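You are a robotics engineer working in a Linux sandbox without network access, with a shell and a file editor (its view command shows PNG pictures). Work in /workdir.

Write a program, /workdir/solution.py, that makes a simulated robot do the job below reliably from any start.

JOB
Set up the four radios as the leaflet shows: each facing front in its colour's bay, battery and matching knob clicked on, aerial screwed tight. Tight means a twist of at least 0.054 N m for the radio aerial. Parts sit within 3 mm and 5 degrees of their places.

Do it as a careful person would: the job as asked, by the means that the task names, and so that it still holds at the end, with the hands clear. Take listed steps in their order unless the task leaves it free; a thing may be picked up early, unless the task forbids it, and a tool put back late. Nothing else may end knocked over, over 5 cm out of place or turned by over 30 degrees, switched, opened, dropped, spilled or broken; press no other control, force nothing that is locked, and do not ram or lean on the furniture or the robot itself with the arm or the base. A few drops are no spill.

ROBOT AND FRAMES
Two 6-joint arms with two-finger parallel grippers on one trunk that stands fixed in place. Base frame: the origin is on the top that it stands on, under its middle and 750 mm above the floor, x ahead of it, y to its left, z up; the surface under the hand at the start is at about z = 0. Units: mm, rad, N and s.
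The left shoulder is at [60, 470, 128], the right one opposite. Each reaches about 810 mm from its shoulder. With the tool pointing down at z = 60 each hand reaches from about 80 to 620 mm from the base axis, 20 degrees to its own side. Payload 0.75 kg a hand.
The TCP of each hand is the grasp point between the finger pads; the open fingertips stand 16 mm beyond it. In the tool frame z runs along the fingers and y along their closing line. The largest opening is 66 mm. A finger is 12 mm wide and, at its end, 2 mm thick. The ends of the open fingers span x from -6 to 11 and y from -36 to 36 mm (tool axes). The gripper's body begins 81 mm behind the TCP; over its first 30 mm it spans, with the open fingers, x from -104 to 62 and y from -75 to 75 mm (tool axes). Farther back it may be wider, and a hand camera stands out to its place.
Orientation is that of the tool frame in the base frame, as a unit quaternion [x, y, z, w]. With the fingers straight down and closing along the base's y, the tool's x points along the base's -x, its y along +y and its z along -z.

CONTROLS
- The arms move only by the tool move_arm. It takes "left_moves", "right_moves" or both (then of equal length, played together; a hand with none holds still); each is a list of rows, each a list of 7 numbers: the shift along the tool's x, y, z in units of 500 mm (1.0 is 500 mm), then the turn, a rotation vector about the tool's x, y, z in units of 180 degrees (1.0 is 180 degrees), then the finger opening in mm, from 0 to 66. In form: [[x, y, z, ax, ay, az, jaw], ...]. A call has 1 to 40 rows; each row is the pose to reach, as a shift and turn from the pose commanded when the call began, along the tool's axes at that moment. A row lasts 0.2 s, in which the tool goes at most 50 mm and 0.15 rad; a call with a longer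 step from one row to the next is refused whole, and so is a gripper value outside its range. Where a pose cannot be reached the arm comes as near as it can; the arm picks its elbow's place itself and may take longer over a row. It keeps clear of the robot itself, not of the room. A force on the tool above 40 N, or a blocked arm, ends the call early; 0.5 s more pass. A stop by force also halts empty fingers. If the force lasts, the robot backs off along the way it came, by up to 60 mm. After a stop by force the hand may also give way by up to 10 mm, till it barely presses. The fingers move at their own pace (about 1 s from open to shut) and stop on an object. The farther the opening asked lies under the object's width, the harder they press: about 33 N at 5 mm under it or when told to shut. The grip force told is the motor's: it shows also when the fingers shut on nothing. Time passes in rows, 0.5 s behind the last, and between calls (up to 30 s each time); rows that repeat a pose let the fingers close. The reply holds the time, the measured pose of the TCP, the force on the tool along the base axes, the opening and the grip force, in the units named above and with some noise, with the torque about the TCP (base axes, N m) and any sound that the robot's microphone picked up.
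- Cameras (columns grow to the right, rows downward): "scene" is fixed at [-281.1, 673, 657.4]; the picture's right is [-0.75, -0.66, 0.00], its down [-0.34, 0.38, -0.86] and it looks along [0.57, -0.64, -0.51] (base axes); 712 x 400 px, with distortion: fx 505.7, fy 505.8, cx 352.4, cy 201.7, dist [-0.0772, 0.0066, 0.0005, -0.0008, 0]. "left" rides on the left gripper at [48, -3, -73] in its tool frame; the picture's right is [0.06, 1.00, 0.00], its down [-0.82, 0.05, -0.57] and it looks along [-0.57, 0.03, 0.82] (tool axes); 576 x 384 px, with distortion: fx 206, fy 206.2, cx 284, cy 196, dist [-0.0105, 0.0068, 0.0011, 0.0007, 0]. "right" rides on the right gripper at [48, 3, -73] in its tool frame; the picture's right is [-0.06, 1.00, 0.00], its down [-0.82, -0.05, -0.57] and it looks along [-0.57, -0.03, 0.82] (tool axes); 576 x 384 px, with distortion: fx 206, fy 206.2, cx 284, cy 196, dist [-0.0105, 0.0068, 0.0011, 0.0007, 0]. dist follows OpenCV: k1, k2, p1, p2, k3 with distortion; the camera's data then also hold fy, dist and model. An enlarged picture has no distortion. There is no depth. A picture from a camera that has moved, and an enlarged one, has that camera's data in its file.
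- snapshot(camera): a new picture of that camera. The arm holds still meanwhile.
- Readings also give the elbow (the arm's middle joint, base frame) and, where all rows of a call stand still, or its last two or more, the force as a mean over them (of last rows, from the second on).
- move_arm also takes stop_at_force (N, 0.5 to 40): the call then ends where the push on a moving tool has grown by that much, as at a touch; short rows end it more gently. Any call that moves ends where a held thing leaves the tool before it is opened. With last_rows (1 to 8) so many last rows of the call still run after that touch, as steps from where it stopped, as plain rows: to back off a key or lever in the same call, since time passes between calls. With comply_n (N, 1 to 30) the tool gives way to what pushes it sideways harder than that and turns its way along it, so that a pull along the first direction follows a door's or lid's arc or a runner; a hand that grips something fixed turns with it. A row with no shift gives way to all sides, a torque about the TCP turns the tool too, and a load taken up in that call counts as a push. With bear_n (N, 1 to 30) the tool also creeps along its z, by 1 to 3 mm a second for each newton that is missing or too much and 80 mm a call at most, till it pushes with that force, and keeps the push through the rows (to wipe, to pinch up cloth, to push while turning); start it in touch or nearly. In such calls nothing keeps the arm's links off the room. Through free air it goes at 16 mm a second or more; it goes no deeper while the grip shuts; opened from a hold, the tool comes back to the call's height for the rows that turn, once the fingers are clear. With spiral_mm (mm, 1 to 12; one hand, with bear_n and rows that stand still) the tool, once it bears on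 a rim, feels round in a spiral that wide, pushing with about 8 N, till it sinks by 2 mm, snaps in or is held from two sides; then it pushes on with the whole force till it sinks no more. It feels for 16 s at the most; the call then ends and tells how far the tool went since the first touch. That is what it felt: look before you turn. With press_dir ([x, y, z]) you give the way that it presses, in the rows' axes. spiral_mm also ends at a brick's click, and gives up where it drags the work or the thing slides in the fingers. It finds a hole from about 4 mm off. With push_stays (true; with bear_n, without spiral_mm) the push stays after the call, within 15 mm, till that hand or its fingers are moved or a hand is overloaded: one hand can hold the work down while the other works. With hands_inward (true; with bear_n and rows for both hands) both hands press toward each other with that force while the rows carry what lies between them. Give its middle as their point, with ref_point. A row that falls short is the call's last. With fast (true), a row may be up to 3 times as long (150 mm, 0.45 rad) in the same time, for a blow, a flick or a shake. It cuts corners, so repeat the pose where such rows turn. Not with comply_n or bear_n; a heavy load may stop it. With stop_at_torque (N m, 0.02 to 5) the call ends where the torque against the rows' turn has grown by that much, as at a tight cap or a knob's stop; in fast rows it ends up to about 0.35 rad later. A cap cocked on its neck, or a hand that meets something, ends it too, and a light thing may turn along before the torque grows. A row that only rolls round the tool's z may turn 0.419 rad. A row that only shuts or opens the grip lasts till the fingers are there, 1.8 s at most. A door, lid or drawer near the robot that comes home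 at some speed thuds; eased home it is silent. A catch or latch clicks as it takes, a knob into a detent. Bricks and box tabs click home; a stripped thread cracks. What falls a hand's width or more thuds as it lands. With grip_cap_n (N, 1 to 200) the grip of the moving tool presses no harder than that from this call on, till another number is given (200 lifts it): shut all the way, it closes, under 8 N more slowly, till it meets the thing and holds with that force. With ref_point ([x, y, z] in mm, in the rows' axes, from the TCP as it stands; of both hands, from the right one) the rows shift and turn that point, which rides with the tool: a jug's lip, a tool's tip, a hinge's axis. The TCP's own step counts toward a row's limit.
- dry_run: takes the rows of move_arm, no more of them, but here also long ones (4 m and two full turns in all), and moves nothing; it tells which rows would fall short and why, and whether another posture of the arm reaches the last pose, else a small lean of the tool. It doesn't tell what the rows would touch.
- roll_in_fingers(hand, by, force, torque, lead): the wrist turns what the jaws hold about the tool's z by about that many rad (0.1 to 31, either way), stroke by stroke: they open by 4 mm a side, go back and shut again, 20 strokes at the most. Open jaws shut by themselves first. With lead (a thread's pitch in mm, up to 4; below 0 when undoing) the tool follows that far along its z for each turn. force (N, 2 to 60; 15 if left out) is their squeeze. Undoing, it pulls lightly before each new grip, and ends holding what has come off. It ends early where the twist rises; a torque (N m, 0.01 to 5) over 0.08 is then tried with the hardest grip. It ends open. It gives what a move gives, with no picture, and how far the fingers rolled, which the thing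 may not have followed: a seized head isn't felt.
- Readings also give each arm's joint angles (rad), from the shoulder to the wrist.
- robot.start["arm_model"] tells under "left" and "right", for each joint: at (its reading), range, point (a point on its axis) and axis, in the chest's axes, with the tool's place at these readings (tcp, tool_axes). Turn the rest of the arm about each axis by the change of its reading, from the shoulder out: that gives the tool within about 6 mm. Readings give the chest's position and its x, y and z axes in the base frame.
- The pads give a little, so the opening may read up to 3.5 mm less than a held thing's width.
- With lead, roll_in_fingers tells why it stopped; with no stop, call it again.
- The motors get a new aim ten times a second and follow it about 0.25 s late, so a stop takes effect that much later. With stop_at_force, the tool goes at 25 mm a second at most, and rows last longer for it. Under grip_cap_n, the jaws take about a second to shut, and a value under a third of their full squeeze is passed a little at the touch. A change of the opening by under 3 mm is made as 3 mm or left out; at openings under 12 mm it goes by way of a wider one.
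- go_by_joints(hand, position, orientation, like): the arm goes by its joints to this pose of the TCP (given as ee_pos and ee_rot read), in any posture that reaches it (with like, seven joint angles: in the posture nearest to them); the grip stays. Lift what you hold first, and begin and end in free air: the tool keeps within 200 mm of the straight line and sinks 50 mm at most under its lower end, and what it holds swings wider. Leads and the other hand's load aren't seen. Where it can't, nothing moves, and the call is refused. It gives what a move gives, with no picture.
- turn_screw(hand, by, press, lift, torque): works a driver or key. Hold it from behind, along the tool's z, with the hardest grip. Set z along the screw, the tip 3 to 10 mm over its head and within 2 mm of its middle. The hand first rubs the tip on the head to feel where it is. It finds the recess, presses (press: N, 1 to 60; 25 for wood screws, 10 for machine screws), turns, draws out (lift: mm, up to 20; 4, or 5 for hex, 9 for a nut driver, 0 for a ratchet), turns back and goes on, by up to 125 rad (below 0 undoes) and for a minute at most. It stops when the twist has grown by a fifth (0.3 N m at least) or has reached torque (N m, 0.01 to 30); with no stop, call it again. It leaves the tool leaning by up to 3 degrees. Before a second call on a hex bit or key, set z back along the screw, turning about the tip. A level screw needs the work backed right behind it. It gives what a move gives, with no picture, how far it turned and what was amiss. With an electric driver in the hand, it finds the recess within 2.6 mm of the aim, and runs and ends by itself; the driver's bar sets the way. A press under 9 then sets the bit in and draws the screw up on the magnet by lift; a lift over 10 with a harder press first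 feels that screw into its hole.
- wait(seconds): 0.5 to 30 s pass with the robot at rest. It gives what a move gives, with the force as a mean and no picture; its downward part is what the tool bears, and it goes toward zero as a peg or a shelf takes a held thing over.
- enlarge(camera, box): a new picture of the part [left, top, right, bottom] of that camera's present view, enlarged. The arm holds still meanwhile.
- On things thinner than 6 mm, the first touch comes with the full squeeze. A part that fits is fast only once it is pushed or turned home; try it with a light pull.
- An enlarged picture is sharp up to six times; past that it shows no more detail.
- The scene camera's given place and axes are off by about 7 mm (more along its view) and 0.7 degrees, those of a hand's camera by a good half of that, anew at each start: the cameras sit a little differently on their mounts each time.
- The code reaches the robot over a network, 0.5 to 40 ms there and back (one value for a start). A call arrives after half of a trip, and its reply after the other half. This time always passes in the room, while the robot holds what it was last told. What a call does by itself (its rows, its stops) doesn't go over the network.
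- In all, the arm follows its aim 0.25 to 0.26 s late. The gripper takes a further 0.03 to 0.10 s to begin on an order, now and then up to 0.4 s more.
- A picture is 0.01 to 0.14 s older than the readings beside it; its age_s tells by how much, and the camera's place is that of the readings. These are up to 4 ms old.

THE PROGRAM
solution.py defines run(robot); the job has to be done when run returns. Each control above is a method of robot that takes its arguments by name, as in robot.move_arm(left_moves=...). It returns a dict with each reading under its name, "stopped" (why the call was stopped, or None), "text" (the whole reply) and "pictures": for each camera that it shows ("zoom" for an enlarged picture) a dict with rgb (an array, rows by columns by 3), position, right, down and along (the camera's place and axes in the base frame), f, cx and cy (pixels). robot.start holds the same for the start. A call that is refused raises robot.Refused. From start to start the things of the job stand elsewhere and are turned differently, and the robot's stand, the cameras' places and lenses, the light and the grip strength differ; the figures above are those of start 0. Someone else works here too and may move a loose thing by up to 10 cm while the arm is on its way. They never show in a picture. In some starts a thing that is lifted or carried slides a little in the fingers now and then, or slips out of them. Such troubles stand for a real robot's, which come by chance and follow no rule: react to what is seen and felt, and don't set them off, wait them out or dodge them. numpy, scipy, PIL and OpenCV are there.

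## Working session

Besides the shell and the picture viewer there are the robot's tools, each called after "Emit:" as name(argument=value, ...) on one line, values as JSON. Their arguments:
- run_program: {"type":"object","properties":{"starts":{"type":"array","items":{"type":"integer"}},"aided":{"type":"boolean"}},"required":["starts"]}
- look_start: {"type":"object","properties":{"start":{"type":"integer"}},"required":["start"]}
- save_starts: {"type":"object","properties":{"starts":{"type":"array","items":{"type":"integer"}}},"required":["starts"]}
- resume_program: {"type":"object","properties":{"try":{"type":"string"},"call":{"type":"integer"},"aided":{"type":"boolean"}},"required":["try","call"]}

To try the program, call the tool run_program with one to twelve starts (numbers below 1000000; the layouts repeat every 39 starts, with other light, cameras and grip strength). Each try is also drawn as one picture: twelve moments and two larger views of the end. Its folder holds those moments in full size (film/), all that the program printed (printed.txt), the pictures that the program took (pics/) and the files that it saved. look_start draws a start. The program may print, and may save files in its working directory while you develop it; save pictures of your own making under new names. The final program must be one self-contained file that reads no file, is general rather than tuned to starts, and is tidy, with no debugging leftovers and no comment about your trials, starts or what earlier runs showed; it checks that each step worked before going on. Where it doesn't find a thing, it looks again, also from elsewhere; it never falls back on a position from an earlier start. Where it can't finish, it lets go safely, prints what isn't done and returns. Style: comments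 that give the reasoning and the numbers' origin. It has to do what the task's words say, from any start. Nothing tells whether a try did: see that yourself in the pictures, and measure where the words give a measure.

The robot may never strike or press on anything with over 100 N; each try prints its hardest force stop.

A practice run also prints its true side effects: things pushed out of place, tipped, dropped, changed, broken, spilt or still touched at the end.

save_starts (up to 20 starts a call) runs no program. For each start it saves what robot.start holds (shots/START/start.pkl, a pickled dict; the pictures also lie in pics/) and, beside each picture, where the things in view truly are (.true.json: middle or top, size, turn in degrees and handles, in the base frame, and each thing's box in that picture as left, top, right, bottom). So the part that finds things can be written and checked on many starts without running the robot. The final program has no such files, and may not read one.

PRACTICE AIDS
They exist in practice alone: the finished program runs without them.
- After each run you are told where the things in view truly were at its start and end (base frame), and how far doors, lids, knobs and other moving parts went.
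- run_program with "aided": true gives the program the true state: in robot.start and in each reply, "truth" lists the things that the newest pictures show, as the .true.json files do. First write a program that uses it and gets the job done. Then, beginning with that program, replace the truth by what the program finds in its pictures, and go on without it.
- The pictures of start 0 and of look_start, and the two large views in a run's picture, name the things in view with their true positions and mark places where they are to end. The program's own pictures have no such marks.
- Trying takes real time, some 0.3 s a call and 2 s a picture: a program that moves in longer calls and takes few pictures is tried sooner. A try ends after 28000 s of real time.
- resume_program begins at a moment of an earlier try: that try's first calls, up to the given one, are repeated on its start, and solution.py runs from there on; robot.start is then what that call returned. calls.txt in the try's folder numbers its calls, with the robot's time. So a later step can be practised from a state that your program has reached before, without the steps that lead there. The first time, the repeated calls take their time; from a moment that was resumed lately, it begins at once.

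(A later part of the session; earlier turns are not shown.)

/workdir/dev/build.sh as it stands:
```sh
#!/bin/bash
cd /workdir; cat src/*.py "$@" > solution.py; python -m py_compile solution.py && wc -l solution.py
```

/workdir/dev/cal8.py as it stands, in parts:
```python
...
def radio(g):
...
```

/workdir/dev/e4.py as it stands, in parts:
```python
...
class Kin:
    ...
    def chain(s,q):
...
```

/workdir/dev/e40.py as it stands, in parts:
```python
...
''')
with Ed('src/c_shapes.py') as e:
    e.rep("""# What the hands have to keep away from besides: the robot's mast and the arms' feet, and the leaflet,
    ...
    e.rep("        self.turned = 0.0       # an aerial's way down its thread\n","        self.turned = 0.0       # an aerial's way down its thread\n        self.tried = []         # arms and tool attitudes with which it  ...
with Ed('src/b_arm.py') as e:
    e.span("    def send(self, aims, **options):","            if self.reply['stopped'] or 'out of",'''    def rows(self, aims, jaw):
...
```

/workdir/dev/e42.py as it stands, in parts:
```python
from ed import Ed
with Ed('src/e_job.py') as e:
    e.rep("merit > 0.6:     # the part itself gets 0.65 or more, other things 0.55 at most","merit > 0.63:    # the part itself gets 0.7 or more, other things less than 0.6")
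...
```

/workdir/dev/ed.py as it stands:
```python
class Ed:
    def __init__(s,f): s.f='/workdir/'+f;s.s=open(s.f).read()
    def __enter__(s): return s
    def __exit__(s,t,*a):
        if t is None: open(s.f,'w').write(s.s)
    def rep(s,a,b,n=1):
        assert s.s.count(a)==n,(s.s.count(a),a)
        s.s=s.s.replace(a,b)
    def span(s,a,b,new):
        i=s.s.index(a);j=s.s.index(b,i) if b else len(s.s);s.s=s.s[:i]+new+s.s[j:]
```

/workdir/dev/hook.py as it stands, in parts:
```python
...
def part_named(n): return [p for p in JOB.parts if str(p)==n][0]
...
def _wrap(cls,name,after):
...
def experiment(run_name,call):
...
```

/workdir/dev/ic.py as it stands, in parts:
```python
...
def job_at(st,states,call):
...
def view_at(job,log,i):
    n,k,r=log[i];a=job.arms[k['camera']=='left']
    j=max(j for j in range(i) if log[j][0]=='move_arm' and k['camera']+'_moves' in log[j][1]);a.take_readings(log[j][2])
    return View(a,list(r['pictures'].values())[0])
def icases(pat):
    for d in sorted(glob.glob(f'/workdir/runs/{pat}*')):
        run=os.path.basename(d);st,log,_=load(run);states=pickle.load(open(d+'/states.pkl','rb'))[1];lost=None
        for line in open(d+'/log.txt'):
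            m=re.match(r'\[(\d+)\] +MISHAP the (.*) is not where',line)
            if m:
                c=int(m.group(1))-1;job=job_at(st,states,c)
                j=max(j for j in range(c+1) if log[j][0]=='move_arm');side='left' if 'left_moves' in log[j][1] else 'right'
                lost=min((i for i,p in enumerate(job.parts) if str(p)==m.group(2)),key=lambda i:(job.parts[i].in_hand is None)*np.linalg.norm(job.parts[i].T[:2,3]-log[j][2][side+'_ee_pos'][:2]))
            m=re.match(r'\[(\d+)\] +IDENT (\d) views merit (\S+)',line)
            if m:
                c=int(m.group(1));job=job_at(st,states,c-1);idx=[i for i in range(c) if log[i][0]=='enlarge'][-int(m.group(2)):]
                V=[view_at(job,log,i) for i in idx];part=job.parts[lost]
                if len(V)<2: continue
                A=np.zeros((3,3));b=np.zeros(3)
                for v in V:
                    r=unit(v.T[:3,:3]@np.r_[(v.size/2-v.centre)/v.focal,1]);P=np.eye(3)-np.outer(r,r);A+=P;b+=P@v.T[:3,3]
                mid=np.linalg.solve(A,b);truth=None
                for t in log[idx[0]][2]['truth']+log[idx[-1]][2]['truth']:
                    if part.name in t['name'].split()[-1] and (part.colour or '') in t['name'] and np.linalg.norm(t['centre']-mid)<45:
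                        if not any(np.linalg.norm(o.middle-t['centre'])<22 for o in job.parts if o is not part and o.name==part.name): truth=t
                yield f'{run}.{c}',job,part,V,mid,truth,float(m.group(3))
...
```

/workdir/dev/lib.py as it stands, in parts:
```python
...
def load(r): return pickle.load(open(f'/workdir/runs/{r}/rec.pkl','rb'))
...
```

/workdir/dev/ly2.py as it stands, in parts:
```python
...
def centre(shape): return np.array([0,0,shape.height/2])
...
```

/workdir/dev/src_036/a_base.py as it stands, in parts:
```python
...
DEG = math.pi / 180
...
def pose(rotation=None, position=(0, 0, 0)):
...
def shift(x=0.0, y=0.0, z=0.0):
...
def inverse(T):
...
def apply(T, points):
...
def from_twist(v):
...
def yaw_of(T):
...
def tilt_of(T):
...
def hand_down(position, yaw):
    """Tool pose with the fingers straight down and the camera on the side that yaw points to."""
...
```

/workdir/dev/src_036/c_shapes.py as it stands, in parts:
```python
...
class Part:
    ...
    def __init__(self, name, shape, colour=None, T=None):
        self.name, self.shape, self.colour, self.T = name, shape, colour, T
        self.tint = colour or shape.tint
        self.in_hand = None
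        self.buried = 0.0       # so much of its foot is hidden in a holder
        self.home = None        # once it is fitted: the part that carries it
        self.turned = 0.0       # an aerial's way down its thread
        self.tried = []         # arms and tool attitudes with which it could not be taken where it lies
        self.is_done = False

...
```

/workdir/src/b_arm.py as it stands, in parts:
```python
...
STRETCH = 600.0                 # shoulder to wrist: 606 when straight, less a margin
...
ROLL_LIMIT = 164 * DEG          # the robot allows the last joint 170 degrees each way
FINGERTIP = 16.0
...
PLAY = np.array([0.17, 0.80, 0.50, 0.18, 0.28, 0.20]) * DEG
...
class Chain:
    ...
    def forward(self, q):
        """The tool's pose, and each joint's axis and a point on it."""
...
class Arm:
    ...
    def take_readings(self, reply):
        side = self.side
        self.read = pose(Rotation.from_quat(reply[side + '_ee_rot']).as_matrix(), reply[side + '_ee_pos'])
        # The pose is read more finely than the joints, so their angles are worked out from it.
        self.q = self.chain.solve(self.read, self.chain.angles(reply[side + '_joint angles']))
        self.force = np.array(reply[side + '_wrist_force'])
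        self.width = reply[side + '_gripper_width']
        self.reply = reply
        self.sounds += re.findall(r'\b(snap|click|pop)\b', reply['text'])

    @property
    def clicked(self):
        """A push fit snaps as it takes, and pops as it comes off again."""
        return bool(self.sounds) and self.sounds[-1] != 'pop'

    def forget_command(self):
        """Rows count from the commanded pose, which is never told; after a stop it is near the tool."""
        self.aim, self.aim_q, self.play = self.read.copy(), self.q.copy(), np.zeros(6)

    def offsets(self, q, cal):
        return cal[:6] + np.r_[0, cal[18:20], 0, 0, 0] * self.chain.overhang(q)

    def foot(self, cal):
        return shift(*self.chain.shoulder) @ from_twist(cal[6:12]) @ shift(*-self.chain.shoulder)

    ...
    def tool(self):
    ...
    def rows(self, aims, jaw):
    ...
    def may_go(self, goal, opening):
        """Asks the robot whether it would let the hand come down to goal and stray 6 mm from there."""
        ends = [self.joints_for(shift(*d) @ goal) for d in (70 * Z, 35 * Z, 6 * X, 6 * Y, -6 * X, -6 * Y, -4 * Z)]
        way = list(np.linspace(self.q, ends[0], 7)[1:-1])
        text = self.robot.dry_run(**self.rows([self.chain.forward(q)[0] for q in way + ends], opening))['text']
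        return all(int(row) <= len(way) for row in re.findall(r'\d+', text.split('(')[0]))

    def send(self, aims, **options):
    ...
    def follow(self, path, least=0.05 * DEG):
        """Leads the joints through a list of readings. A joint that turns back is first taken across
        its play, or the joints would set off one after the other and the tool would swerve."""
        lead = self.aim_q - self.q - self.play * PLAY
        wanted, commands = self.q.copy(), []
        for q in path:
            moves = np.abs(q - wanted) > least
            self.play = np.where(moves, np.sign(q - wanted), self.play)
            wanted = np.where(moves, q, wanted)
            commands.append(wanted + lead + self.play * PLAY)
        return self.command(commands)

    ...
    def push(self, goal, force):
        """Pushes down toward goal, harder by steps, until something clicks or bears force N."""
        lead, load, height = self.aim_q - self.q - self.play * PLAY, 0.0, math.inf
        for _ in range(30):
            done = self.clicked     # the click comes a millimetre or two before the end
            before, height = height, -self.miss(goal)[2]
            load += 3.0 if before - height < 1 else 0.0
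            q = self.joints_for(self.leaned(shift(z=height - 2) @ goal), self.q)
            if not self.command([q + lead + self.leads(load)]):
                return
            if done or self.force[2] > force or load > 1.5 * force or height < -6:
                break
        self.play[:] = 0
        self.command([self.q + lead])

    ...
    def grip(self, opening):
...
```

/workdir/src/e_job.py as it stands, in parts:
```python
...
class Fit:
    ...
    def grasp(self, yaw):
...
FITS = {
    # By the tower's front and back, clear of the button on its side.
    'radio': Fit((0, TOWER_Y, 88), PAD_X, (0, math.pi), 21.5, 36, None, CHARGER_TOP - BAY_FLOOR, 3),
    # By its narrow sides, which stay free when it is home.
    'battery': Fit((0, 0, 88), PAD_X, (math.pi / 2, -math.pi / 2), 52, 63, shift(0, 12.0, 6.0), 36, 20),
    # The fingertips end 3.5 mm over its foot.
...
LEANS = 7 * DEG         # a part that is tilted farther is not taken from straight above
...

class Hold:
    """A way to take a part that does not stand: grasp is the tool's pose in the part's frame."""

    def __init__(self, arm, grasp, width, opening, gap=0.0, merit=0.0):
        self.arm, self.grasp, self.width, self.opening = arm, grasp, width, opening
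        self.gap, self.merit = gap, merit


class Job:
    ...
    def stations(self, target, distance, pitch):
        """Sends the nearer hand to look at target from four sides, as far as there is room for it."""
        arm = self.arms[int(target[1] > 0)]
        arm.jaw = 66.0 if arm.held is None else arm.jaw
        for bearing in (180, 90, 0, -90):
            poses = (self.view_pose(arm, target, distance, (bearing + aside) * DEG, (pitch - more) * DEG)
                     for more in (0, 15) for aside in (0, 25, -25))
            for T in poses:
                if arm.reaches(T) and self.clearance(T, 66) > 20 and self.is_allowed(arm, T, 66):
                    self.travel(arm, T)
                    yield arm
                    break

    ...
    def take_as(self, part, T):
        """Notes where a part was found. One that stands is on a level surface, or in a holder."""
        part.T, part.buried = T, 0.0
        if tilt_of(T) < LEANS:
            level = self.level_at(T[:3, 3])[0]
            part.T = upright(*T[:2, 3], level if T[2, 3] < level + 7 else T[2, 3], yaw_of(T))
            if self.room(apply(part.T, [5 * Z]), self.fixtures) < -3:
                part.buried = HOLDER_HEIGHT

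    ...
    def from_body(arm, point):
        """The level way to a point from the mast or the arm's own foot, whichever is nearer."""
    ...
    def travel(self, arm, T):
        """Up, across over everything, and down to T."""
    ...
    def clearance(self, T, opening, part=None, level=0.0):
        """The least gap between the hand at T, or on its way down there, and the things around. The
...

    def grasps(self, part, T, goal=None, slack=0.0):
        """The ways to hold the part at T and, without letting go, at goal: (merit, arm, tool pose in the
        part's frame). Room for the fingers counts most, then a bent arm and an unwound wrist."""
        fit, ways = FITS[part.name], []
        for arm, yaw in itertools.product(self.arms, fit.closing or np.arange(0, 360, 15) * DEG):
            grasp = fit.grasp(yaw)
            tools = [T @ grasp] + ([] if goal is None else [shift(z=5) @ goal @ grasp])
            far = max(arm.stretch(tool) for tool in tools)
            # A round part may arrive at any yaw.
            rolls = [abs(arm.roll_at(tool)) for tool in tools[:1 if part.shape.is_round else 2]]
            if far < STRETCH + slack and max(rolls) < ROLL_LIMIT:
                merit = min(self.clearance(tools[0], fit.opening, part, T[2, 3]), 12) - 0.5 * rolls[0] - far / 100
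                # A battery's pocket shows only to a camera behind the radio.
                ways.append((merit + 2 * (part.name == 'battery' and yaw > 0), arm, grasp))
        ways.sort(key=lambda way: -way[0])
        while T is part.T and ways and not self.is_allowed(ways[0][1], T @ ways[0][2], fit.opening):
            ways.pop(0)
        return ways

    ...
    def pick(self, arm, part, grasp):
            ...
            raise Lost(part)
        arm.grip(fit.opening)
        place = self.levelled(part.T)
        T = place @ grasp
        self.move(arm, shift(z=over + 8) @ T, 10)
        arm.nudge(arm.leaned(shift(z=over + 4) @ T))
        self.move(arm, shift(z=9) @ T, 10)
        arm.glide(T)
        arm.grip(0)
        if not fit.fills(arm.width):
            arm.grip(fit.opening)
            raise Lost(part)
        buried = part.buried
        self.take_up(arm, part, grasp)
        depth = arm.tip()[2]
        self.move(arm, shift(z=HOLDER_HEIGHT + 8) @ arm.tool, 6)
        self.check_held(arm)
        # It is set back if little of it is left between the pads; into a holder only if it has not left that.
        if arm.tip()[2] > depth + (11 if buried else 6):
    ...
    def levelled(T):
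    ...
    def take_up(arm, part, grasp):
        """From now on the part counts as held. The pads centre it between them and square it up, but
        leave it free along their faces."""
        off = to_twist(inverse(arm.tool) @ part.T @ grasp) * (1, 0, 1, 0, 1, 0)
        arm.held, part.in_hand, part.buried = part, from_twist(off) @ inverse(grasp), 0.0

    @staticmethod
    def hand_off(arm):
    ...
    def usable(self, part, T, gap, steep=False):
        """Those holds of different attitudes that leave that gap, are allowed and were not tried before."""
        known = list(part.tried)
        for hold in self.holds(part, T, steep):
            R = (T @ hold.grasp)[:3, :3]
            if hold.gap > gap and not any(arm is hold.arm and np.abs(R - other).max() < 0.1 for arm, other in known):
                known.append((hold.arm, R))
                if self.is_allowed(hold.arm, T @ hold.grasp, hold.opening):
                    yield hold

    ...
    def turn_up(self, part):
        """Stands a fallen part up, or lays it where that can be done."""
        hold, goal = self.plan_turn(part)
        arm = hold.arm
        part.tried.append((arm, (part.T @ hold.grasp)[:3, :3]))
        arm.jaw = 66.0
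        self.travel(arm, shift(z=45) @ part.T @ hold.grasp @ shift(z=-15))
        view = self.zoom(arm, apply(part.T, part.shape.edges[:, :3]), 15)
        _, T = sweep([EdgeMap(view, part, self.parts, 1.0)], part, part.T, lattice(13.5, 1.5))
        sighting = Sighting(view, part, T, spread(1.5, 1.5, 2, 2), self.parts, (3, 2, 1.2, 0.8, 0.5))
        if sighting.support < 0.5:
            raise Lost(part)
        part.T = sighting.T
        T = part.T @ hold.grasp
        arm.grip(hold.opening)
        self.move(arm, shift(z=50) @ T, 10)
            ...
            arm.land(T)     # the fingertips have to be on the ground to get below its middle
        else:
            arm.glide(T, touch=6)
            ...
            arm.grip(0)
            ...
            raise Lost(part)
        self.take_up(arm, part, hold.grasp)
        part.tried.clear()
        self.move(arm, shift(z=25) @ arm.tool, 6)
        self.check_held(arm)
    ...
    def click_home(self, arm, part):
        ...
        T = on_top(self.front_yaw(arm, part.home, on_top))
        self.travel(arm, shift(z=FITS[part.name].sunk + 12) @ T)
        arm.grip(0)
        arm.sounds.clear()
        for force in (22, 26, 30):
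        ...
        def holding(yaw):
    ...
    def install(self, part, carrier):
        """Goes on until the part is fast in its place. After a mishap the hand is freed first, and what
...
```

```bash
cd /workdir; awk -F'[][]' '$2>=455 && $2<=640' runs/041_start78/log.txt | cut -c1-120 | awk '{k=$2$3; if(k==p){n++} else {if(n)print "   ...",n,"more"; n=0; print}; p=k}' | head -50; cd dev; cat ic.py; python - <<'EOF'
from lib import *
st,log,_=load('041_start78')
for i in list(range(462,499))+list(range(612,636)):
    n,k,r=log[i]
    if n=='dry_run': print(i,r['text'][:260].replace('\n',' | '))
    elif n=='move_arm':
        s='left' if 'left_moves' in k else 'right';print(i,s,r[s+'_ee_pos'],round(yaw_of(pose(Rotation.from_quat(r[s+'_ee_rot']).as_matrix()))/DEG),r[s+'_joint angles'])
EOF
```

```text
[460]   !! move_arm ['heard: snap']
[462]      push [-2.  -0.7  1.2] [ 0.2  0.1 -0.3] steps 8 Fmax 24 lat 8 F [-0.9  3.9  5.7] True
[466]   done battery [0. 0. 0. 0. 0. 0.]
[466] install green knob green radio
[469]      not allowed [ 228.5 -428.3   28.5] [  0.   0. -10.]
   ... 27 more
[500]   !! move_arm ['stopped in row 7 (right hand): the force on the tool passed its limit at 51 N (the readings are fr
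[500]   MISHAP the right arm was stopped on its way move travel
[505]      not allowed [ 228.5 -428.3   28.5] [  0.   0. -10.]
   ... 27 more
[537]   !! move_arm ['stopped in row 7 (right hand): the force on the tool passed its limit at 48 N (the readings are fr
[537]   MISHAP the right arm was stopped on its way move travel
[542]      not allowed [ 228.5 -428.3   28.5] [  0.   0. -10.]
   ... 27 more
[574]   !! move_arm ['stopped in row 7 (right hand): the force on the tool passed its limit at 50 N (the readings are fr
[574]   MISHAP the right arm was stopped on its way move travel
[578]      not allowed [ 228.5 -428.3   28.5] [  0.   0. -10.]
   ... 27 more
[610]   !! move_arm ['stopped in row 7 (right hand): the force on the tool passed its limit at 47 N (the readings are fr
[610]   MISHAP the right arm was stopped on its way move travel
[615]      not allowed [ 228.5 -428.3   28.5] [  0.   0. -10.]
   ... 15 more
[636]     sight 94 green knob  sup 0.86 n 78 d [ 2.2  1.8  0.7 -0.  -0.  -0. ]
# close-view cases (true and false) from runs with IDENT lines
from lib import *
import re
def job_at(st,states,call):
    S=pickle.loads(states[call]);job=Job(FakeRobot(st))
    job.parts=[Part(p['name'],SH[p['name']]) for p in S['parts']]
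    for p,dd in zip(job.parts,S['parts']):
        p.__dict__.update(dd);p.home=None if dd['home'] is None else job.parts[dd['home']]
    job.charger=job.parts[0];job.fixtures+=[Part('holders',SOCKETS,T=b.T) for b in job.parts if b.name=='board']
    for a,dd in zip(job.arms,S['arms']): a.__dict__.update(dd);a.held=None if dd['held'] is None else job.parts[dd['held']]
    return job
def view_at(job,log,i):
    n,k,r=log[i];a=job.arms[k['camera']=='left']
    j=max(j for j in range(i) if log[j][0]=='move_arm' and k['camera']+'_moves' in log[j][1]);a.take_readings(log[j][2])
    return View(a,list(r['pictures'].values())[0])
def icases(pat):
    for d in sorted(glob.glob(f'/workdir/runs/{pat}*')):
        run=os.path.basename(d);st,log,_=load(run);states=pickle.load(open(d+'/states.pkl','rb'))[1];lost=None
        for line in open(d+'/log.txt'):
            m=re.match(r'\[(\d+)\] +MISHAP the (.*) is not where',line)
            if m:
                c=int(m.group(1))-1;job=job_at(st,states,c)
                j=max(j for j in range(c+1) if log[j][0]=='move_arm');side='left' if 'left_moves' in log[j][1] else 'right'
                lost=min((i for i,p in enumerate(job.parts) if str(p)==m.group(2)),key=lambda i:(job.parts[i].in_hand is None)*np.linalg.norm(job.parts[i].T[:2,3]-log[j][2][side+'_ee_pos'][:2]))
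            m=re.match(r'\[(\d+)\] +IDENT (\d) views merit (\S+)',line)
            if m:
                c=int(m.group(1));job=job_at(st,states,c-1);idx=[i for i in range(c) if log[i][0]=='enlarge'][-int(m.group(2)):]
                V=[view_at(job,log,i) for i in idx];part=job.parts[lost]
                if len(V)<2: continue
                A=np.zeros((3,3));b=np.zeros(3)
                for v in V:
                    r=unit(v.T[:3,:3]@np.r_[(v.size/2-v.centre)/v.focal,1]);P=np.eye(3)-np.outer(r,r);A+=P;b+=P@v.T[:3,3]
                mid=np.linalg.solve(A,b);truth=None
                for t in log[idx[0]][2]['truth']+log[idx[-1]][2]['truth']:
                    if part.name in t['name'].split()[-1] and (part.colour or '') in t['name'] and np.linalg.norm(t['centre']-mid)<45:
                        if not any(np.linalg.norm(o.middle-t['centre'])<22 for o in job.parts if o is not part and o.name==part.name): truth=t
                yield f'{run}.{c}',job,part,V,mid,truth,float(m.group(3))
def all_cases():
    import lc
    for name,job,part,far,near,t in lc.cases():
        if len(near)>1:
            job.fixtures+=[Part('holders',SOCKETS,T=b.T) for b in job.parts if b.name=='board' and len(job.fixtures)<4]
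            rng=np.random.default_rng(len(name)+int(abs(t['centre'][0])));yield name,job,part,near,np.array(t['centre'])+rng.uniform(-1,1,3)*(6 if part.shape.is_round else 16),t,0
    yield from icases('031')
    for p in os.environ.get('MORE','').split(): yield from icases(p)
if __name__=='__main__':
    for name,job,part,V,mid,t,m in all_cases(): print(name,part,len(V),mid.round(),t and (np.round(t['centre']),t['tilt']),m)
462 left [283.9, -8.4, 100.7] -8 [1.141, 0.668, 0.0, 0.988, -0.021, 1.501, -2.143]
463 left [283.6, -8.9, 100.7] -8 [1.141, 0.668, 0.0, 0.988, -0.019, 1.499, -2.143]
464 left [283.5, -9.2, 141.0] -8 [1.141, 0.668, 0.0, 0.853, -0.021, 1.635, -2.136]
465 left [283.6, -9.3, 141.3] -8 [1.141, 0.668, 0.0, 0.853, -0.021, 1.635, -2.136]
466 left [283.4, -8.8, 153.0] -8 [1.141, 0.668, 0.0, 0.813, -0.021, 1.676, -2.136]
467 left [268.7, 434.7, 294.7] 179 [0.199, -0.468, 0.0, 1.798, -0.033, 1.799, 0.175]
468 right hand would fall short: row 8, 9, 10, 11, 12 (row 8: the arm would meet the robot's body; short by 32.0 mm and 0.0 rad; no clear posture reaches the last pose from here; it does with the tool turned by [-0.122, 0.227, 0.0] rad about the base axes)
469 right hand would fall short: row 8, 9, 10, 11, 12 (row 8: the arm would meet the robot's body; short by 33.0 mm and 0.0 rad; no clear posture reaches the last pose from here; it does with the tool turned by [-0.192, 0.192, 0.017] rad about the base axes)
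470 right hand would fall short: row 8, 9, 10, 11, 12 (row 8: the arm would meet the robot's body; short by 33.0 mm and 0.0 rad; no clear posture reaches the last pose from here; it does with the tool turned by [0.0, 0.262, 0.0] rad about the base axes)
471 right hand would fall short: row 8, 9, 10, 11, 12 (row 8: the arm would meet the robot's body; short by 30.0 mm and 0.0 rad; no clear posture reaches the last pose from here; it does with the tool turned by [-0.227, 0.14, 0.017] rad about the base axes)
472 right hand would fall short: row 8, 9, 10, 11, 12 (row 8: the arm would meet the robot's body; short by 14.0 mm and 0.0 rad; no clear posture reaches the last pose from here; it does with the tool turned by [-0.227, 0.14, 0.017] rad about the base axes)
473 right hand would fall short: row 8, 9, 10, 11, 12 (row 8: the arm would meet the robot's body; short by 36.0 mm and 0.0 rad; no clear posture reaches the last pose from here; it does with the tool turned by [0.07, 0.244, 0.0] rad about the base axes)
474 right hand would fall short: row 8, 9, 10, 11, 12 (row 8: the arm would meet the robot's body; short by 36.0 mm and 0.0 rad; no clear posture reaches the last pose from here; it does with the tool turned by [-0.122, 0.227, 0.0] rad about the base axes)
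475 right hand would fall short: row 8, 9, 10, 11, 12 (row 8: the arm would meet the robot's body; short by 32.0 mm and 0.0 rad; no clear posture reaches the last pose from here; it does with the tool turned by [-0.07, 0.244, 0.0] rad about the base axes)
476 right hand would fall short: row 10, 11 (row 10: the arm would meet the robot's body; short by 3.0 mm and 0.0 rad; another posture of the arm reaches the last pose)
477 right hand would fall short: row 8, 9, 10, 11, 12 (row 8: the arm would meet the robot's body; short by 27.0 mm and 0.0 rad; no clear posture reaches the last pose from here; it does with the tool turned by [-0.192, 0.192, 0.017] rad about the base axes)
478 right hand would fall short: row 8, 9, 10, 11, 12 (row 8: the arm would meet the robot's body; short by 26.0 mm and 0.0 rad; no clear posture reaches the last pose from here; it does with the tool turned by [0.14, 0.227, 0.0] rad about the base axes)
479 right hand would fall short: row 8, 9, 10, 11, 12 (row 8: the arm would meet the robot's body; short by 32.0 mm and 0.0 rad; no clear posture reaches the last pose from here; it does with the tool turned by [-0.122, 0.227, 0.0] rad about the base axes)
480 right hand would fall short: row 10, 11, 12 (row 10: the arm would meet the robot's body; short by 7.0 mm and 0.0 rad; no clear posture reaches the last pose from here; it does with the tool turned by [0.192, 0.192, 0.0] rad about the base axes)
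481 right hand would fall short: row 8, 9, 10, 11, 12 (row 8: the arm would meet the robot's body; short by 15.0 mm and 0.0 rad; no clear posture reaches the last pose from here; it does with the tool turned by [-0.192, 0.192, 0.017] rad about the base axes)
482 every row is in reach
483 right hand would fall short: row 8, 9, 10, 11, 12 (row 8: the arm would meet the robot's body; short by 32.0 mm and 0.0 rad; no clear posture reaches the last pose from here; it does with the tool turned by [-0.122, 0.227, 0.0] rad about the base axes)
484 right hand would fall short: row 8, 9, 10, 11, 12 (row 8: the arm would meet the robot's body; short by 33.0 mm and 0.0 rad; no clear posture reaches the last pose from here; it does with the tool turned by [-0.192, 0.192, 0.017] rad about the base axes)
485 right hand would fall short: row 8, 9, 10, 11, 12 (row 8: the arm would meet the robot's body; short by 33.0 mm and 0.0 rad; no clear posture reaches the last pose from here; it does with the tool turned by [0.0, 0.262, 0.0] rad about the base axes)
486 right hand would fall short: row 8, 9, 10, 11, 12 (row 8: the arm would meet the robot's body; short by 30.0 mm and 0.0 rad; no clear posture reaches the last pose from here; it does with the tool turned by [-0.227, 0.14, 0.017] rad about the base axes)
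487 right hand would fall short: row 8, 9, 10, 11, 12 (row 8: the arm would meet the robot's body; short by 14.0 mm and 0.0 rad; no clear posture reaches the last pose from here; it does with the tool turned by [-0.227, 0.14, 0.017] rad about the base axes)
488 right hand would fall short: row 8, 9, 10, 11, 12 (row 8: the arm would meet the robot's body; short by 36.0 mm and 0.0 rad; no clear posture reaches the last pose from here; it does with the tool turned by [0.07, 0.244, 0.0] rad about the base axes)
489 right hand would fall short: row 8, 9, 10, 11, 12 (row 8: the arm would meet the robot's body; short by 36.0 mm and 0.0 rad; no clear posture reaches the last pose from here; it does with the tool turned by [-0.122, 0.227, 0.0] rad about the base axes)
490 right hand would fall short: row 8, 9, 10, 11, 12 (row 8: the arm would meet the robot's body; short by 32.0 mm and 0.0 rad; no clear posture reaches the last pose from here; it does with the tool turned by [-0.07, 0.244, 0.0] rad about the base axes)
491 right hand would fall short: row 10, 11 (row 10: the arm would meet the robot's body; short by 3.0 mm and 0.0 rad; another posture of the arm reaches the last pose)
492 right hand would fall short: row 8, 9, 10, 11, 12 (row 8: the arm would meet the robot's body; short by 27.0 mm and 0.0 rad; no clear posture reaches the last pose from here; it does with the tool turned by [-0.192, 0.192, 0.017] rad about the base axes)
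493 right hand would fall short: row 8, 9, 10, 11, 12 (row 8: the arm would meet the robot's body; short by 26.0 mm and 0.0 rad; no clear posture reaches the last pose from here; it does with the tool turned by [0.14, 0.227, 0.0] rad about the base axes)
494 right hand would fall short: row 8, 9, 10, 11, 12 (row 8: the arm would meet the robot's body; short by 32.0 mm and 0.0 rad; no clear posture reaches the last pose from here; it does with the tool turned by [-0.122, 0.227, 0.0] rad about the base axes)
495 right hand would fall short: row 10, 11, 12 (row 10: the arm would meet the robot's body; short by 7.0 mm and 0.0 rad; no clear posture reaches the last pose from here; it does with the tool turned by [0.192, 0.192, 0.0] rad about the base axes)
496 right hand would fall short: row 8, 9, 10, 11, 12 (row 8: the arm would meet the robot's body; short by 15.0 mm and 0.0 rad; no clear posture reaches the last pose from here; it does with the tool turned by [-0.192, 0.192, 0.017] rad about the base axes)
497 every row is in reach
498 right [223.8, -427.8, 157.3] -180 [0.225, -0.59, 0.0, 2.34, 0.023, 1.436, 0.215]
612 right [233.1, -422.5, 142.8] 180 [0.225, -0.579, 0.0, 2.382, 0.04, 1.33, 0.215]
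613 right [233.3, -422.4, 143.2] 180 [0.225, -0.579, 0.0, 2.382, 0.04, 1.33, 0.215]
614 right hand would fall short: row 8, 9, 10, 11, 12 (row 8: the arm would meet the robot's body; short by 20.0 mm and 0.0 rad; no clear posture reaches the last pose from here; it does with the tool turned by [-0.14, 0.227, 0.0] rad about the base axes)
615 right hand would fall short: row 8, 9, 10, 11, 12 (row 8: the arm would meet the robot's body; short by 17.0 mm and 0.0 rad; no clear posture reaches the last pose from here; it does with the tool turned by [-0.192, 0.192, 0.0] rad about the base axes)
616 right hand would fall short: row 8, 9, 10, 11, 12 (row 8: the arm would meet the robot's body; short by 16.0 mm and 0.0 rad; no clear posture reaches the last pose from here; it does with the tool turned by [0.0, 0.262, 0.0] rad about the base axes)
617 right hand would fall short: row 8, 9, 10, 11, 12 (row 8: the arm would meet the robot's body; short by 18.0 mm and 0.0 rad; no clear posture reaches the last pose from here; it does with the tool turned by [-0.227, 0.122, 0.0] rad about the base axes)
618 right hand would fall short: row 8, 9, 10, 11, 12 (row 8: the arm would meet the robot's body; short by 6.0 mm and 0.0 rad; no clear posture reaches the last pose from here; it does with the tool turned by [-0.227, 0.122, 0.0] rad about the base axes)
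619 right hand would fall short: row 8, 9, 10, 11, 12 (row 8: the arm would meet the robot's body; short by 26.0 mm and 0.0 rad; no clear posture reaches the last pose from here; it does with the tool turned by [0.07, 0.262, 0.0] rad about the base axes)
620 right hand would fall short: row 8, 9, 10, 11, 12 (row 8: the arm would meet the robot's body; short by 26.0 mm and 0.0 rad; no clear posture reaches the last pose from here; it does with the tool turned by [-0.14, 0.227, 0.0] rad about the base axes)
621 right hand would fall short: row 8, 9, 10, 11, 12 (row 8: the arm would meet the robot's body; short by 19.0 mm and 0.0 rad; no clear posture reaches the last pose from here; it does with the tool turned by [-0.07, 0.244, 0.0] rad about the base axes)
622 every row is in reach
623 right hand would fall short: row 8, 9, 10, 11, 12 (row 8: the arm would meet the robot's body; short by 20.0 mm and 0.0 rad; no clear posture reaches the last pose from here; it does with the tool turned by [-0.14, 0.227, 0.0] rad about the base axes)
624 right hand would fall short: row 8, 9, 10, 11, 12 (row 8: the arm would meet the robot's body; short by 17.0 mm and 0.0 rad; no clear posture reaches the last pose from here; it does with the tool turned by [-0.192, 0.192, 0.0] rad about the base axes)
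625 right hand would fall short: row 8, 9, 10, 11, 12 (row 8: the arm would meet the robot's body; short by 16.0 mm and 0.0 rad; no clear posture reaches the last pose from here; it does with the tool turned by [0.0, 0.262, 0.0] rad about the base axes)
626 right hand would fall short: row 8, 9, 10, 11, 12 (row 8: the arm would meet the robot's body; short by 18.0 mm and 0.0 rad; no clear posture reaches the last pose from here; it does with the tool turned by [-0.227, 0.122, 0.0] rad about the base axes)
627 right hand would fall short: row 8, 9, 10, 11, 12 (row 8: the arm would meet the robot's body; short by 6.0 mm and 0.0 rad; no clear posture reaches the last pose from here; it does with the tool turned by [-0.227, 0.122, 0.0] rad about the base axes)
628 right hand would fall short: row 8, 9, 10, 11, 12 (row 8: the arm would meet the robot's body; short by 26.0 mm and 0.0 rad; no clear posture reaches the last pose from here; it does with the tool turned by [0.07, 0.262, 0.0] rad about the base axes)
629 right hand would fall short: row 8, 9, 10, 11, 12 (row 8: the arm would meet the robot's body; short by 26.0 mm and 0.0 rad; no clear posture reaches the last pose from here; it does with the tool turned by [-0.14, 0.227, 0.0] rad about the base axes)
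630 right hand would fall short: row 8, 9, 10, 11, 12 (row 8: the arm would meet the robot's body; short by 19.0 mm and 0.0 rad; no clear posture reaches the last pose from here; it does with the tool turned by [-0.07, 0.244, 0.0] rad about the base axes)
631 every row is in reach
632 right [233.0, -422.5, 156.5] 180 [0.225, -0.592, 0.0, 2.344, 0.038, 1.379, 0.216]
633 right [221.4, -426.8, 157.1] -134 [0.239, -0.6, 0.0, 2.347, 0.017, 1.435, -0.565]
634 right [220.9, -430.0, 63.4] -135 [0.225, -0.459, 0.0, 2.594, 0.017, 1.049, -0.569]
```

```bash
cd /workdir/dev; cat > cl.py <<'EOF'
from ic import *
out=[]
for d in sorted(glob.glob('/workdir/runs/035*')+glob.glob('/workdir/runs/037*')+glob.glob('/workdir/runs/041*')):
    run=os.path.basename(d);st,states=pickle.load(open(d+'/states.pkl','rb'));g=None
    for l in open(d+'/log.txt'):
        m=re.match(r'\[(\d+)\] +glide',l)
        if m: g=int(m[1])
        m=re.match(r'\[(\d+)\] +picked True (\w+) (.*) w ',l)
        if m:
            job=job_at(st,states,g);arm=job.arms[m[2]=='left'];T=arm.tool
            part=min((p for p in job.parts if str(p)==m[3]),key=lambda p:np.linalg.norm(p.T[:2,3]-T[:2,3]))
            fit=FITS[part.name];over=part.shape.height-(fit.centre[2]-FINGERTIP)
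            yaw=yaw_of(T)-yaw_of(part.T)
            T=job.levelled(part.T)@fit.grasp(yaw)
            out.append((part.name,job.clearance(T,fit.opening,part,part.T[2,3]),job.clearance(shift(z=over+22)@T,66,part,part.T[2,3]),run,g,np.linalg.norm(job.from_body(arm,part.middle))))
pickle.dump(out,open('/tmp/cl.pkl','wb'))
for n in FITS:
    v=[o for o in out if o[0]==n];print(n,len(v),'grasp',np.quantile([o[1] for o in v],[0,.02,.05,.1,.25,.5]),'look',np.quantile([o[2] for o in v],[0,.02,.05,.1,.25,.5]))
    for o in sorted(v,key=lambda o:min(o[1:3]))[:6]: print('   %.1f %.1f'%o[1:3],o[3],o[4],round(o[5]))
EOF
python cl.py
```

```text
radio 143 grasp [ 8.13 10.38 23.19 23.62 24.26 25.45] look [37.89 38.44 40.7  41.02 41.6  42.72]
   8.1 38.0 035_start49 193 328
   8.7 37.9 041_start88 184 328
   9.8 38.0 037_start54 106 359
   10.5 38.5 041_start83 138 370
   11.9 38.9 035_start44 141 370
   15.7 38.7 037_start42 140 359
battery 115 grasp [48.92 49.66 49.97 50.16 50.94 52.6 ] look [62.25 62.66 62.85 63.03 63.65 67.11]
   48.9 63.1 037_start48 253 293
   49.3 62.3 041_start80 361 252
   49.6 62.3 041_start58 381 291
   49.8 62.9 035_start41 421 250
   49.8 62.6 037_start43 284 322
   49.9 62.8 037_start40 350 271
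knob 134 grasp [-0.36  8.05 10.71 12.04 13.79 17.38] look [ 0.32  2.79 10.63 15.88 22.99 25.34]
   -0.4 3.7 035_start39 508 177
   9.0 0.3 035_start50 467 171
   8.8 0.5 041_start89 508 171
   12.4 1.0 041_start78 747 308
   2.9 12.1 041_start78 643 175
   6.6 27.6 041_start58 512 224
aerial 114 grasp [6.71 7.36 7.5  7.57 7.67 7.78] look [38.17 40.   45.13 51.   63.43 74.09]
   6.7 70.4 035_start39 732 194
   7.3 51.9 041_start89 786 260
   7.3 66.1 037_start48 596 258
   7.4 74.0 035_start52 945 230
   7.4 44.8 037_start40 596 260
   7.5 74.3 037_start53 694 301
```

```bash
cd /workdir/dev; python - <<'EOF'
from ed import Ed
with Ed('src/e_job.py') as e:
    e.rep('''        part.T, part.buried = T, 0.0
        if tilt_of(T) < LEANS:
''','''        if part.T is not None and np.linalg.norm(apply(T - part.T, part.shape.middle)) > 20:
            part.tried.clear()
        part.T, part.buried = T, 0.0
        if tilt_of(T) < LEANS:
''')
    e.rep('''    def grasps(self, part, T, goal=None, slack=0.0):
''','''    def approach(self, arm, part, T, opening):
        """Travels to T, from where the part is measured. As far as there is room, the fingers are wide
        open, out of the picture; else they have the given opening, or stay higher."""
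        for lift, arm.jaw in itertools.product(range(0, 121, 15), (66.0, float(opening))):
            if self.clearance(shift(z=lift) @ T, arm.jaw, part) > 8:
                break
        self.travel(arm, shift(z=lift) @ T)

    def grasps(self, part, T, goal=None, slack=0.0):
''')
    e.rep('''            if far < STRETCH + slack and max(rolls) < ROLL_LIMIT:
                merit = min(self.clearance(tools[0], fit.opening, part, T[2, 3]), 12) - 0.5 * rolls[0] - far / 100
                # A battery's pocket shows only to a camera behind the radio.
                ways.append((merit + 2 * (part.name == 'battery' and yaw > 0), arm, grasp))
''','''            if far > STRETCH + slack or max(rolls) > ROLL_LIMIT or is_among(arm, tools[0], part.tried, 0.3):
                continue
            gap = self.clearance(tools[0], fit.opening, part, T[2, 3])
            if gap > 2:
                # A battery's pocket shows only to a camera behind the radio.
                merit = min(gap, 12) - 0.5 * rolls[0] - far / 100 + 2 * (part.name == 'battery' and yaw > 0)
                ways.append((merit, arm, grasp))
''')
    e.rep('''        arm.jaw = 66.0
        self.travel(arm, shift(z=over + 22) @ part.T @ grasp)
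''','''        part.tried.append((arm, part.T @ grasp))
        self.approach(arm, part, shift(z=over + 22) @ part.T @ grasp, fit.opening)
''')
    e.rep('''        arm.held, part.in_hand, part.buried = part, from_twist(off) @ inverse(grasp), 0.0
''','''        arm.held, part.in_hand, part.buried = part, from_twist(off) @ inverse(grasp), 0.0
        part.tried.clear()
''')
    e.rep('''        self.take_up(arm, part, hold.grasp)
        part.tried.clear()
''','''        self.take_up(arm, part, hold.grasp)
''')
    e.rep('''            R = (T @ hold.grasp)[:3, :3]
            if hold.gap > gap and not any(arm is hold.arm and np.abs(R - other).max() < 0.1 for arm, other in known):
                known.append((hold.arm, R))
''','''            if hold.gap > gap and not is_among(hold.arm, T @ hold.grasp, known, 0.1):
                known.append((hold.arm, T @ hold.grasp))
''')
    e.rep('''        part.tried.append((arm, (part.T @ hold.grasp)[:3, :3]))
        arm.jaw = 66.0
        self.travel(arm, shift(z=45) @ part.T @ hold.grasp @ shift(z=-15))
''','''        part.tried.append((arm, part.T @ hold.grasp))
        self.approach(arm, part, shift(z=45) @ part.T @ hold.grasp @ shift(z=-15), hold.opening)
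''')
    e.rep('''        self.travel(arm, shift(z=FITS[part.name].sunk + 12) @ T)
        arm.grip(0)
''','''        arm.grip(0)
        self.travel(arm, shift(z=FITS[part.name].sunk + 12) @ T)
''')
    e.rep('''        arm.jaw = 66.0
        self.travel(arm, shift(z=60) @ holding(yaw))
''','''        self.approach(arm, part, shift(z=60) @ holding(yaw), 66)
''')
    e.rep('''class Hold:
''','''def is_among(arm, T, known, within):
    """Has this arm's tool about the attitude of T (within so many rad) in a list of arms and poses?"""
    return any(arm is other and np.abs(T - U)[:3, :3].max() < within for other, U in known)


class Hold:
''')
with Ed('src/c_shapes.py') as e:
    e.rep("# arms and tool attitudes with which it could not be taken where it lies","# arms and tool poses with which it could not be taken where it is")
with Ed('src/b_arm.py') as e:
    e.rep('''        way = list(np.linspace(self.q, ends[0], 7)[1:-1])
        text = self.robot.dry_run(**self.rows([self.chain.forward(q)[0] for q in way + ends], opening))['text']
''','''        way = list(np.linspace(self.q, ends[0], 7)[1:-1])
        aims = [self.chain.forward(q + self.lead)[0] for q in way + ends]
        text = self.robot.dry_run(**self.rows(aims, opening))['text']
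''')
    e.rep('''    def forget_command(self):
''','''    @property
    def lead(self):
        """By how much the joints' commands are ahead of their readings, apart from the play."""
        return self.aim_q - self.q - self.play * PLAY

    def forget_command(self):
''')
    e.rep('''        lead = self.aim_q - self.q - self.play * PLAY
        wanted, commands = self.q.copy(), []
''','''        lead, wanted, commands = self.lead, self.q.copy(), []
''')
    e.rep("lead, load, height = self.aim_q - self.q - self.play * PLAY, 0.0, math.inf","lead, load, height = self.lead, 0.0, math.inf")
EOF
python - <<'EOF'
from ic import *
st,states=pickle.load(open('/workdir/runs/041_start78/states.pkl','rb'))
for c in (468,505,614):
    job=job_at(st,states,c);a=job.arms[0];print(c,a.lead/DEG,a.play,(a.chain.forward(a.q+a.lead)[0]-a.read)[:3,3])
L=[]
for d in sorted(glob.glob('/workdir/runs/041*')):
    st,states=pickle.load(open(d+'/states.pkl','rb'))
    for c in range(60,800,37):
        job=job_at(st,states,c)
        for a in job.arms: L.append(a.lead/DEG)
print(np.quantile(L,[0,.1,.5,.9,1],axis=0))
EOF
```

```text
468 [-0.51 -0.32 -0.55  0.07  0.26 -0.48] [-1. -1. -1. -1.  1. -1.] [-0.24 -1.73  4.01]
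505 [ 0.02  0.26  0.3   0.17 -0.76 -0.34] [ 0. -1. -1. -1.  1.  1.] [ 1.15  0.88 -2.3 ]
614 [ 0.17 -0.16  0.64  0.08 -0.77  0.02] [ 0. -1. -1. -1.  1.  1.] [-0.58  0.67 -2.77]
[[-2.38 -3.02 -3.26 -1.71 -1.14 -2.06]
 [-1.28 -1.03 -1.29 -1.05 -0.49 -1.07]
 [ 0.   -0.14 -0.43  0.    0.15  0.  ]
 [ 1.39  0.65  0.37  0.96  0.81  1.16]
 [ 2.92  1.87  1.82  1.51  2.09  3.5 ]]
```

```bash
cd /workdir/dev; python - <<'EOF'
from ed import Ed
with Ed('src/e_job.py') as e:
    e.rep('''        for lift, arm.jaw in itertools.product(range(0, 121, 15), (66.0, float(opening))):
            if self.clearance(shift(z=lift) @ T, arm.jaw, part) > 8:
                break
        self.travel(arm, shift(z=lift) @ T)
''','''        for lift, jaw in itertools.product(range(0, 121, 15), (66, opening)):
            if self.clearance(shift(z=lift) @ T, jaw, part) > 8:
                break
        arm.jaw = float(jaw)
        self.travel(arm, shift(z=lift) @ T)
''')
EOF
cd ..; cat > dev/x16.py <<'EOF'
@experiment('041_start78',466)
def _(job,arm):
    part=part_named('green knob')
    job.install(part,part_named('green radio'))
    print(part.is_done)
EOF
cat >> dev/hook.py <<'EOF'
_wrap(Job,'approach',lambda s,r,arm,part,T,o:L('    approach jaw',arm.jaw,'lift %.0f'%(arm.tool[2,3]-T[2,3])) if arm.jaw<66 or arm.tool[2,3]-T[2,3]>12 else 0)
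EOF
dev/build.sh dev/hook.py dev/x16.py
```

```text
2212 solution.py
```

Emit:
resume_program(try="041_start78", call=466, aided=true)

```text
start 78: the program ran to its end; ended at 575 s after 54 calls; force stops 0; side effects: none; picture: runs/042_start78/film.png
truly, at the start (base frame, mm): radio charger middle [258.0, -42.0, 17.0], turned -96.0 degrees; red crew radio middle [368.0, -425.0, 63.0], turned -90.0 degrees; yellow crew radio middle [364.0, 319.0, 63.0], turned -90.0 degrees; green crew radio middle [383.0, -301.0, 63.0], turned -149.0 degrees; blue crew radio middle [376.0, 210.0, 63.0], turned -2.0 degrees; radio battery middle [298.0, -425.0, 55.0], turned -90.0 degrees; red channel knob middle [220.0, 292.0, 18.0], turned -90.0 degrees; radio aerial middle [224.0, -396.0, 40.0], turned -90.0 degrees; radio battery middle [294.0, 319.0, 55.0], turned -90.0 degrees; yellow channel knob middle [220.0, 172.0, 18.0], turned -90.0 degrees; radio aerial middle [220.0, 348.0, 40.0], turned -90.0 degrees; radio battery middle [298.0, -305.0, 55.0], turned -90.0 degrees; green channel knob middle [222.0, -428.0, 18.0], turned -59.0 degrees; radio aerial middle [224.0, -276.0, 40.0], turned -90.0 degrees; radio battery middle [294.0, 199.0, 55.0], turned -90.0 degrees; blue channel knob middle [224.0, -332.0, 18.0], turned -90.0 degrees
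truly, at the end (base frame, mm): radio charger middle [257.0, -42.0, 17.0], turned -96.0 degrees; red crew radio middle [284.0, 73.0, 66.0], turned -96.0 degrees; yellow crew radio middle [275.0, -5.0, 66.0], turned -96.0 degrees; green crew radio middle [267.0, -83.0, 66.0], turned -96.0 degrees; blue crew radio middle [258.0, -160.0, 66.0], turned -96.0 degrees; radio battery middle [270.0, -162.0, 64.0], turned -96.0 degrees; red channel knob middle [220.0, 292.0, 18.0], turned -90.0 degrees; radio aerial middle [223.0, -397.0, 40.0], turned -89.0 degrees; radio battery middle [295.0, 72.0, 64.0], turned -96.0 degrees; yellow channel knob middle [220.0, 172.0, 18.0], turned -90.0 degrees; radio aerial middle [220.0, 348.0, 40.0], turned -90.0 degrees; radio battery middle [278.0, -84.0, 64.0], turned -97.0 degrees; green channel knob middle [256.0, -95.0, 119.0], turned -111.0 degrees; radio aerial middle [224.0, -276.0, 40.0], turned -90.0 degrees; radio battery middle [287.0, -7.0, 64.0], turned -96.0 degrees; blue channel knob middle [224.0, -332.0, 18.0], turned -90.0 degrees
True
```

```bash
cd /workdir; cat runs/042_start78/log.txt | cut -c1-200 | awk '{k=$2$3; if(k==p && k=="notallowed"){n++} else {if(n)print "   ...",n,"more"; n=0; print}; p=k}' | head -50
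```

```text
[466] install green knob green radio
[469]      not allowed [ 228.5 -428.3   28.5] [  0.   0. -10.]
   ... 15 more
[489]     sight 0 green knob  sup 0.86 n 79 d [ 2.6  1.9  0.6 -0.  -0.  -0. ]
[496]     glide [-0.6 -0.4 -1.1] [ 0.3  0.2 -0. ] [0.  0.1 1.5]
[499]     sight 1 green knob held sup 0.63 n 78 d [ 0.4  0.3 -0.   0.2  0.2  0. ]
[499]   picked True right green knob w 15.7 [ 3.  -0.  20.5]
[503]     sight 2 green knob held sup 0.69 n 78 d [ 0.   0.1 -0.   0.1  0.2  0. ]
[504]     sight 3 green radio  sup 0.84 n 143 d [ 0.1  1.9 -0.3 -0.   0.2  0.3]
[504]    rel [ 0.4 -0.8 24.5 -0.3 -0.6]
[506]     glide [ 0.5  0.7 -0.9] [ 0.2  0.5 -0.4] [ 3.2  3.5 -0.2]
[507]     sight 4 green knob held sup 0.74 n 78 d [-0.  -0.  -0.   0.   0.1  0. ]
[508]     sight 5 green radio  sup 0.83 n 134 d [ 0.2 -0.3 -0.  -0.   0.   0.1]
[508]    rel [ 0.4 -0.1 18.4  0.4 -0.3]
[512]     glide [-0.2 -0.8 -3.8] [-0.1  0.7 -0.4] [ 0.3 -0.8  6.9]
[513]   !! move_arm ['the right tool went since the first touch: [0.2, -0.7, -7.9]', 'heard: snap', 'stopped in row 3 (right hand): it sank and bears again, or is held from two sides; the commanded po
[513]      press 6 {'spiral_mm': 2} tip [265.  -96.7 109.6] F [0.2 0.6 2.9] w 15.4 t 569.5
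[514]     sight 6 green knob held sup 0.68 n 79 d [ 0.   0.  -0.   0.1  0.1  0. ]
[515]     sight 7 green radio  sup 0.74 n 117 d [ 0.   0.3  0.1  0.1 -0.  -0. ]
[515]    rel [ 0.1  0.5 -0.8  0.8  0.2]
[517]      push [-0.   0.4  0.7] [-0.3  0.6 -0. ] steps 2 Fmax 0 lat 1 F [0.2 1.1 0.3] True
[520]   done green knob [0. 0. 0. 0. 0. 0.]
```

```bash
cd /workdir; cat > dev/x16.py <<'EOF'
@experiment('041_start78',466)
def _(job,arm):
    part=part_named('green knob')
    part.tried=[(job.arms[0],hand_down((0,0,0),y*DEG)) for y in range(0,360,10)]
    job.install(part,part_named('green radio'))
    print(part.is_done)
EOF
dev/build.sh dev/hook.py dev/x16.py
```

```text
2213 solution.py
```

Emit:
resume_program(try="041_start78", call=466, aided=true)

```text
start 78: the program ran to its end; ended at 627 s after 106 calls; force stops 0; side effects: none; picture: runs/043_start78/film.png
truly, at the start (base frame, mm): radio charger middle [258.0, -42.0, 17.0], turned -96.0 degrees; red crew radio middle [368.0, -425.0, 63.0], turned -90.0 degrees; yellow crew radio middle [364.0, 319.0, 63.0], turned -90.0 degrees; green crew radio middle [383.0, -301.0, 63.0], turned -149.0 degrees; blue crew radio middle [376.0, 210.0, 63.0], turned -2.0 degrees; radio battery middle [298.0, -425.0, 55.0], turned -90.0 degrees; red channel knob middle [220.0, 292.0, 18.0], turned -90.0 degrees; radio aerial middle [224.0, -396.0, 40.0], turned -90.0 degrees; radio battery middle [294.0, 319.0, 55.0], turned -90.0 degrees; yellow channel knob middle [220.0, 172.0, 18.0], turned -90.0 degrees; radio aerial middle [220.0, 348.0, 40.0], turned -90.0 degrees; radio battery middle [298.0, -305.0, 55.0], turned -90.0 degrees; green channel knob middle [222.0, -428.0, 18.0], turned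 -59.0 degrees; radio aerial middle [224.0, -276.0, 40.0], turned -90.0 degrees; radio battery middle [294.0, 199.0, 55.0], turned -90.0 degrees; blue channel knob middle [224.0, -332.0, 18.0], turned -90.0 degrees
truly, at the end (base frame, mm): radio charger middle [257.0, -42.0, 17.0], turned -96.0 degrees; red crew radio middle [284.0, 73.0, 66.0], turned -96.0 degrees; yellow crew radio middle [275.0, -5.0, 66.0], turned -96.0 degrees; green crew radio middle [267.0, -82.0, 66.0], turned -96.0 degrees; blue crew radio middle [258.0, -160.0, 66.0], turned -96.0 degrees; radio battery middle [270.0, -162.0, 64.0], turned -96.0 degrees; red channel knob middle [220.0, 292.0, 18.0], turned -90.0 degrees; radio battery middle [295.0, 72.0, 64.0], turned -96.0 degrees; yellow channel knob middle [220.0, 172.0, 18.0], turned -90.0 degrees; radio aerial middle [220.0, 348.0, 40.0], turned -90.0 degrees; radio battery middle [278.0, -84.0, 64.0], turned -97.0 degrees; green channel knob middle [257.0, -95.0, 119.0], turned -20.0 degrees; radio aerial middle [224.0, -276.0, 40.0], turned -90.0 degrees; radio battery middle [287.0, -7.0, 64.0], turned -96.0 degrees; blue channel knob middle [224.0, -332.0, 18.0], turned -90.0 degrees; radio aerial middle [220.0, 228.0, 40.0], turned -90.0 degrees
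True
```

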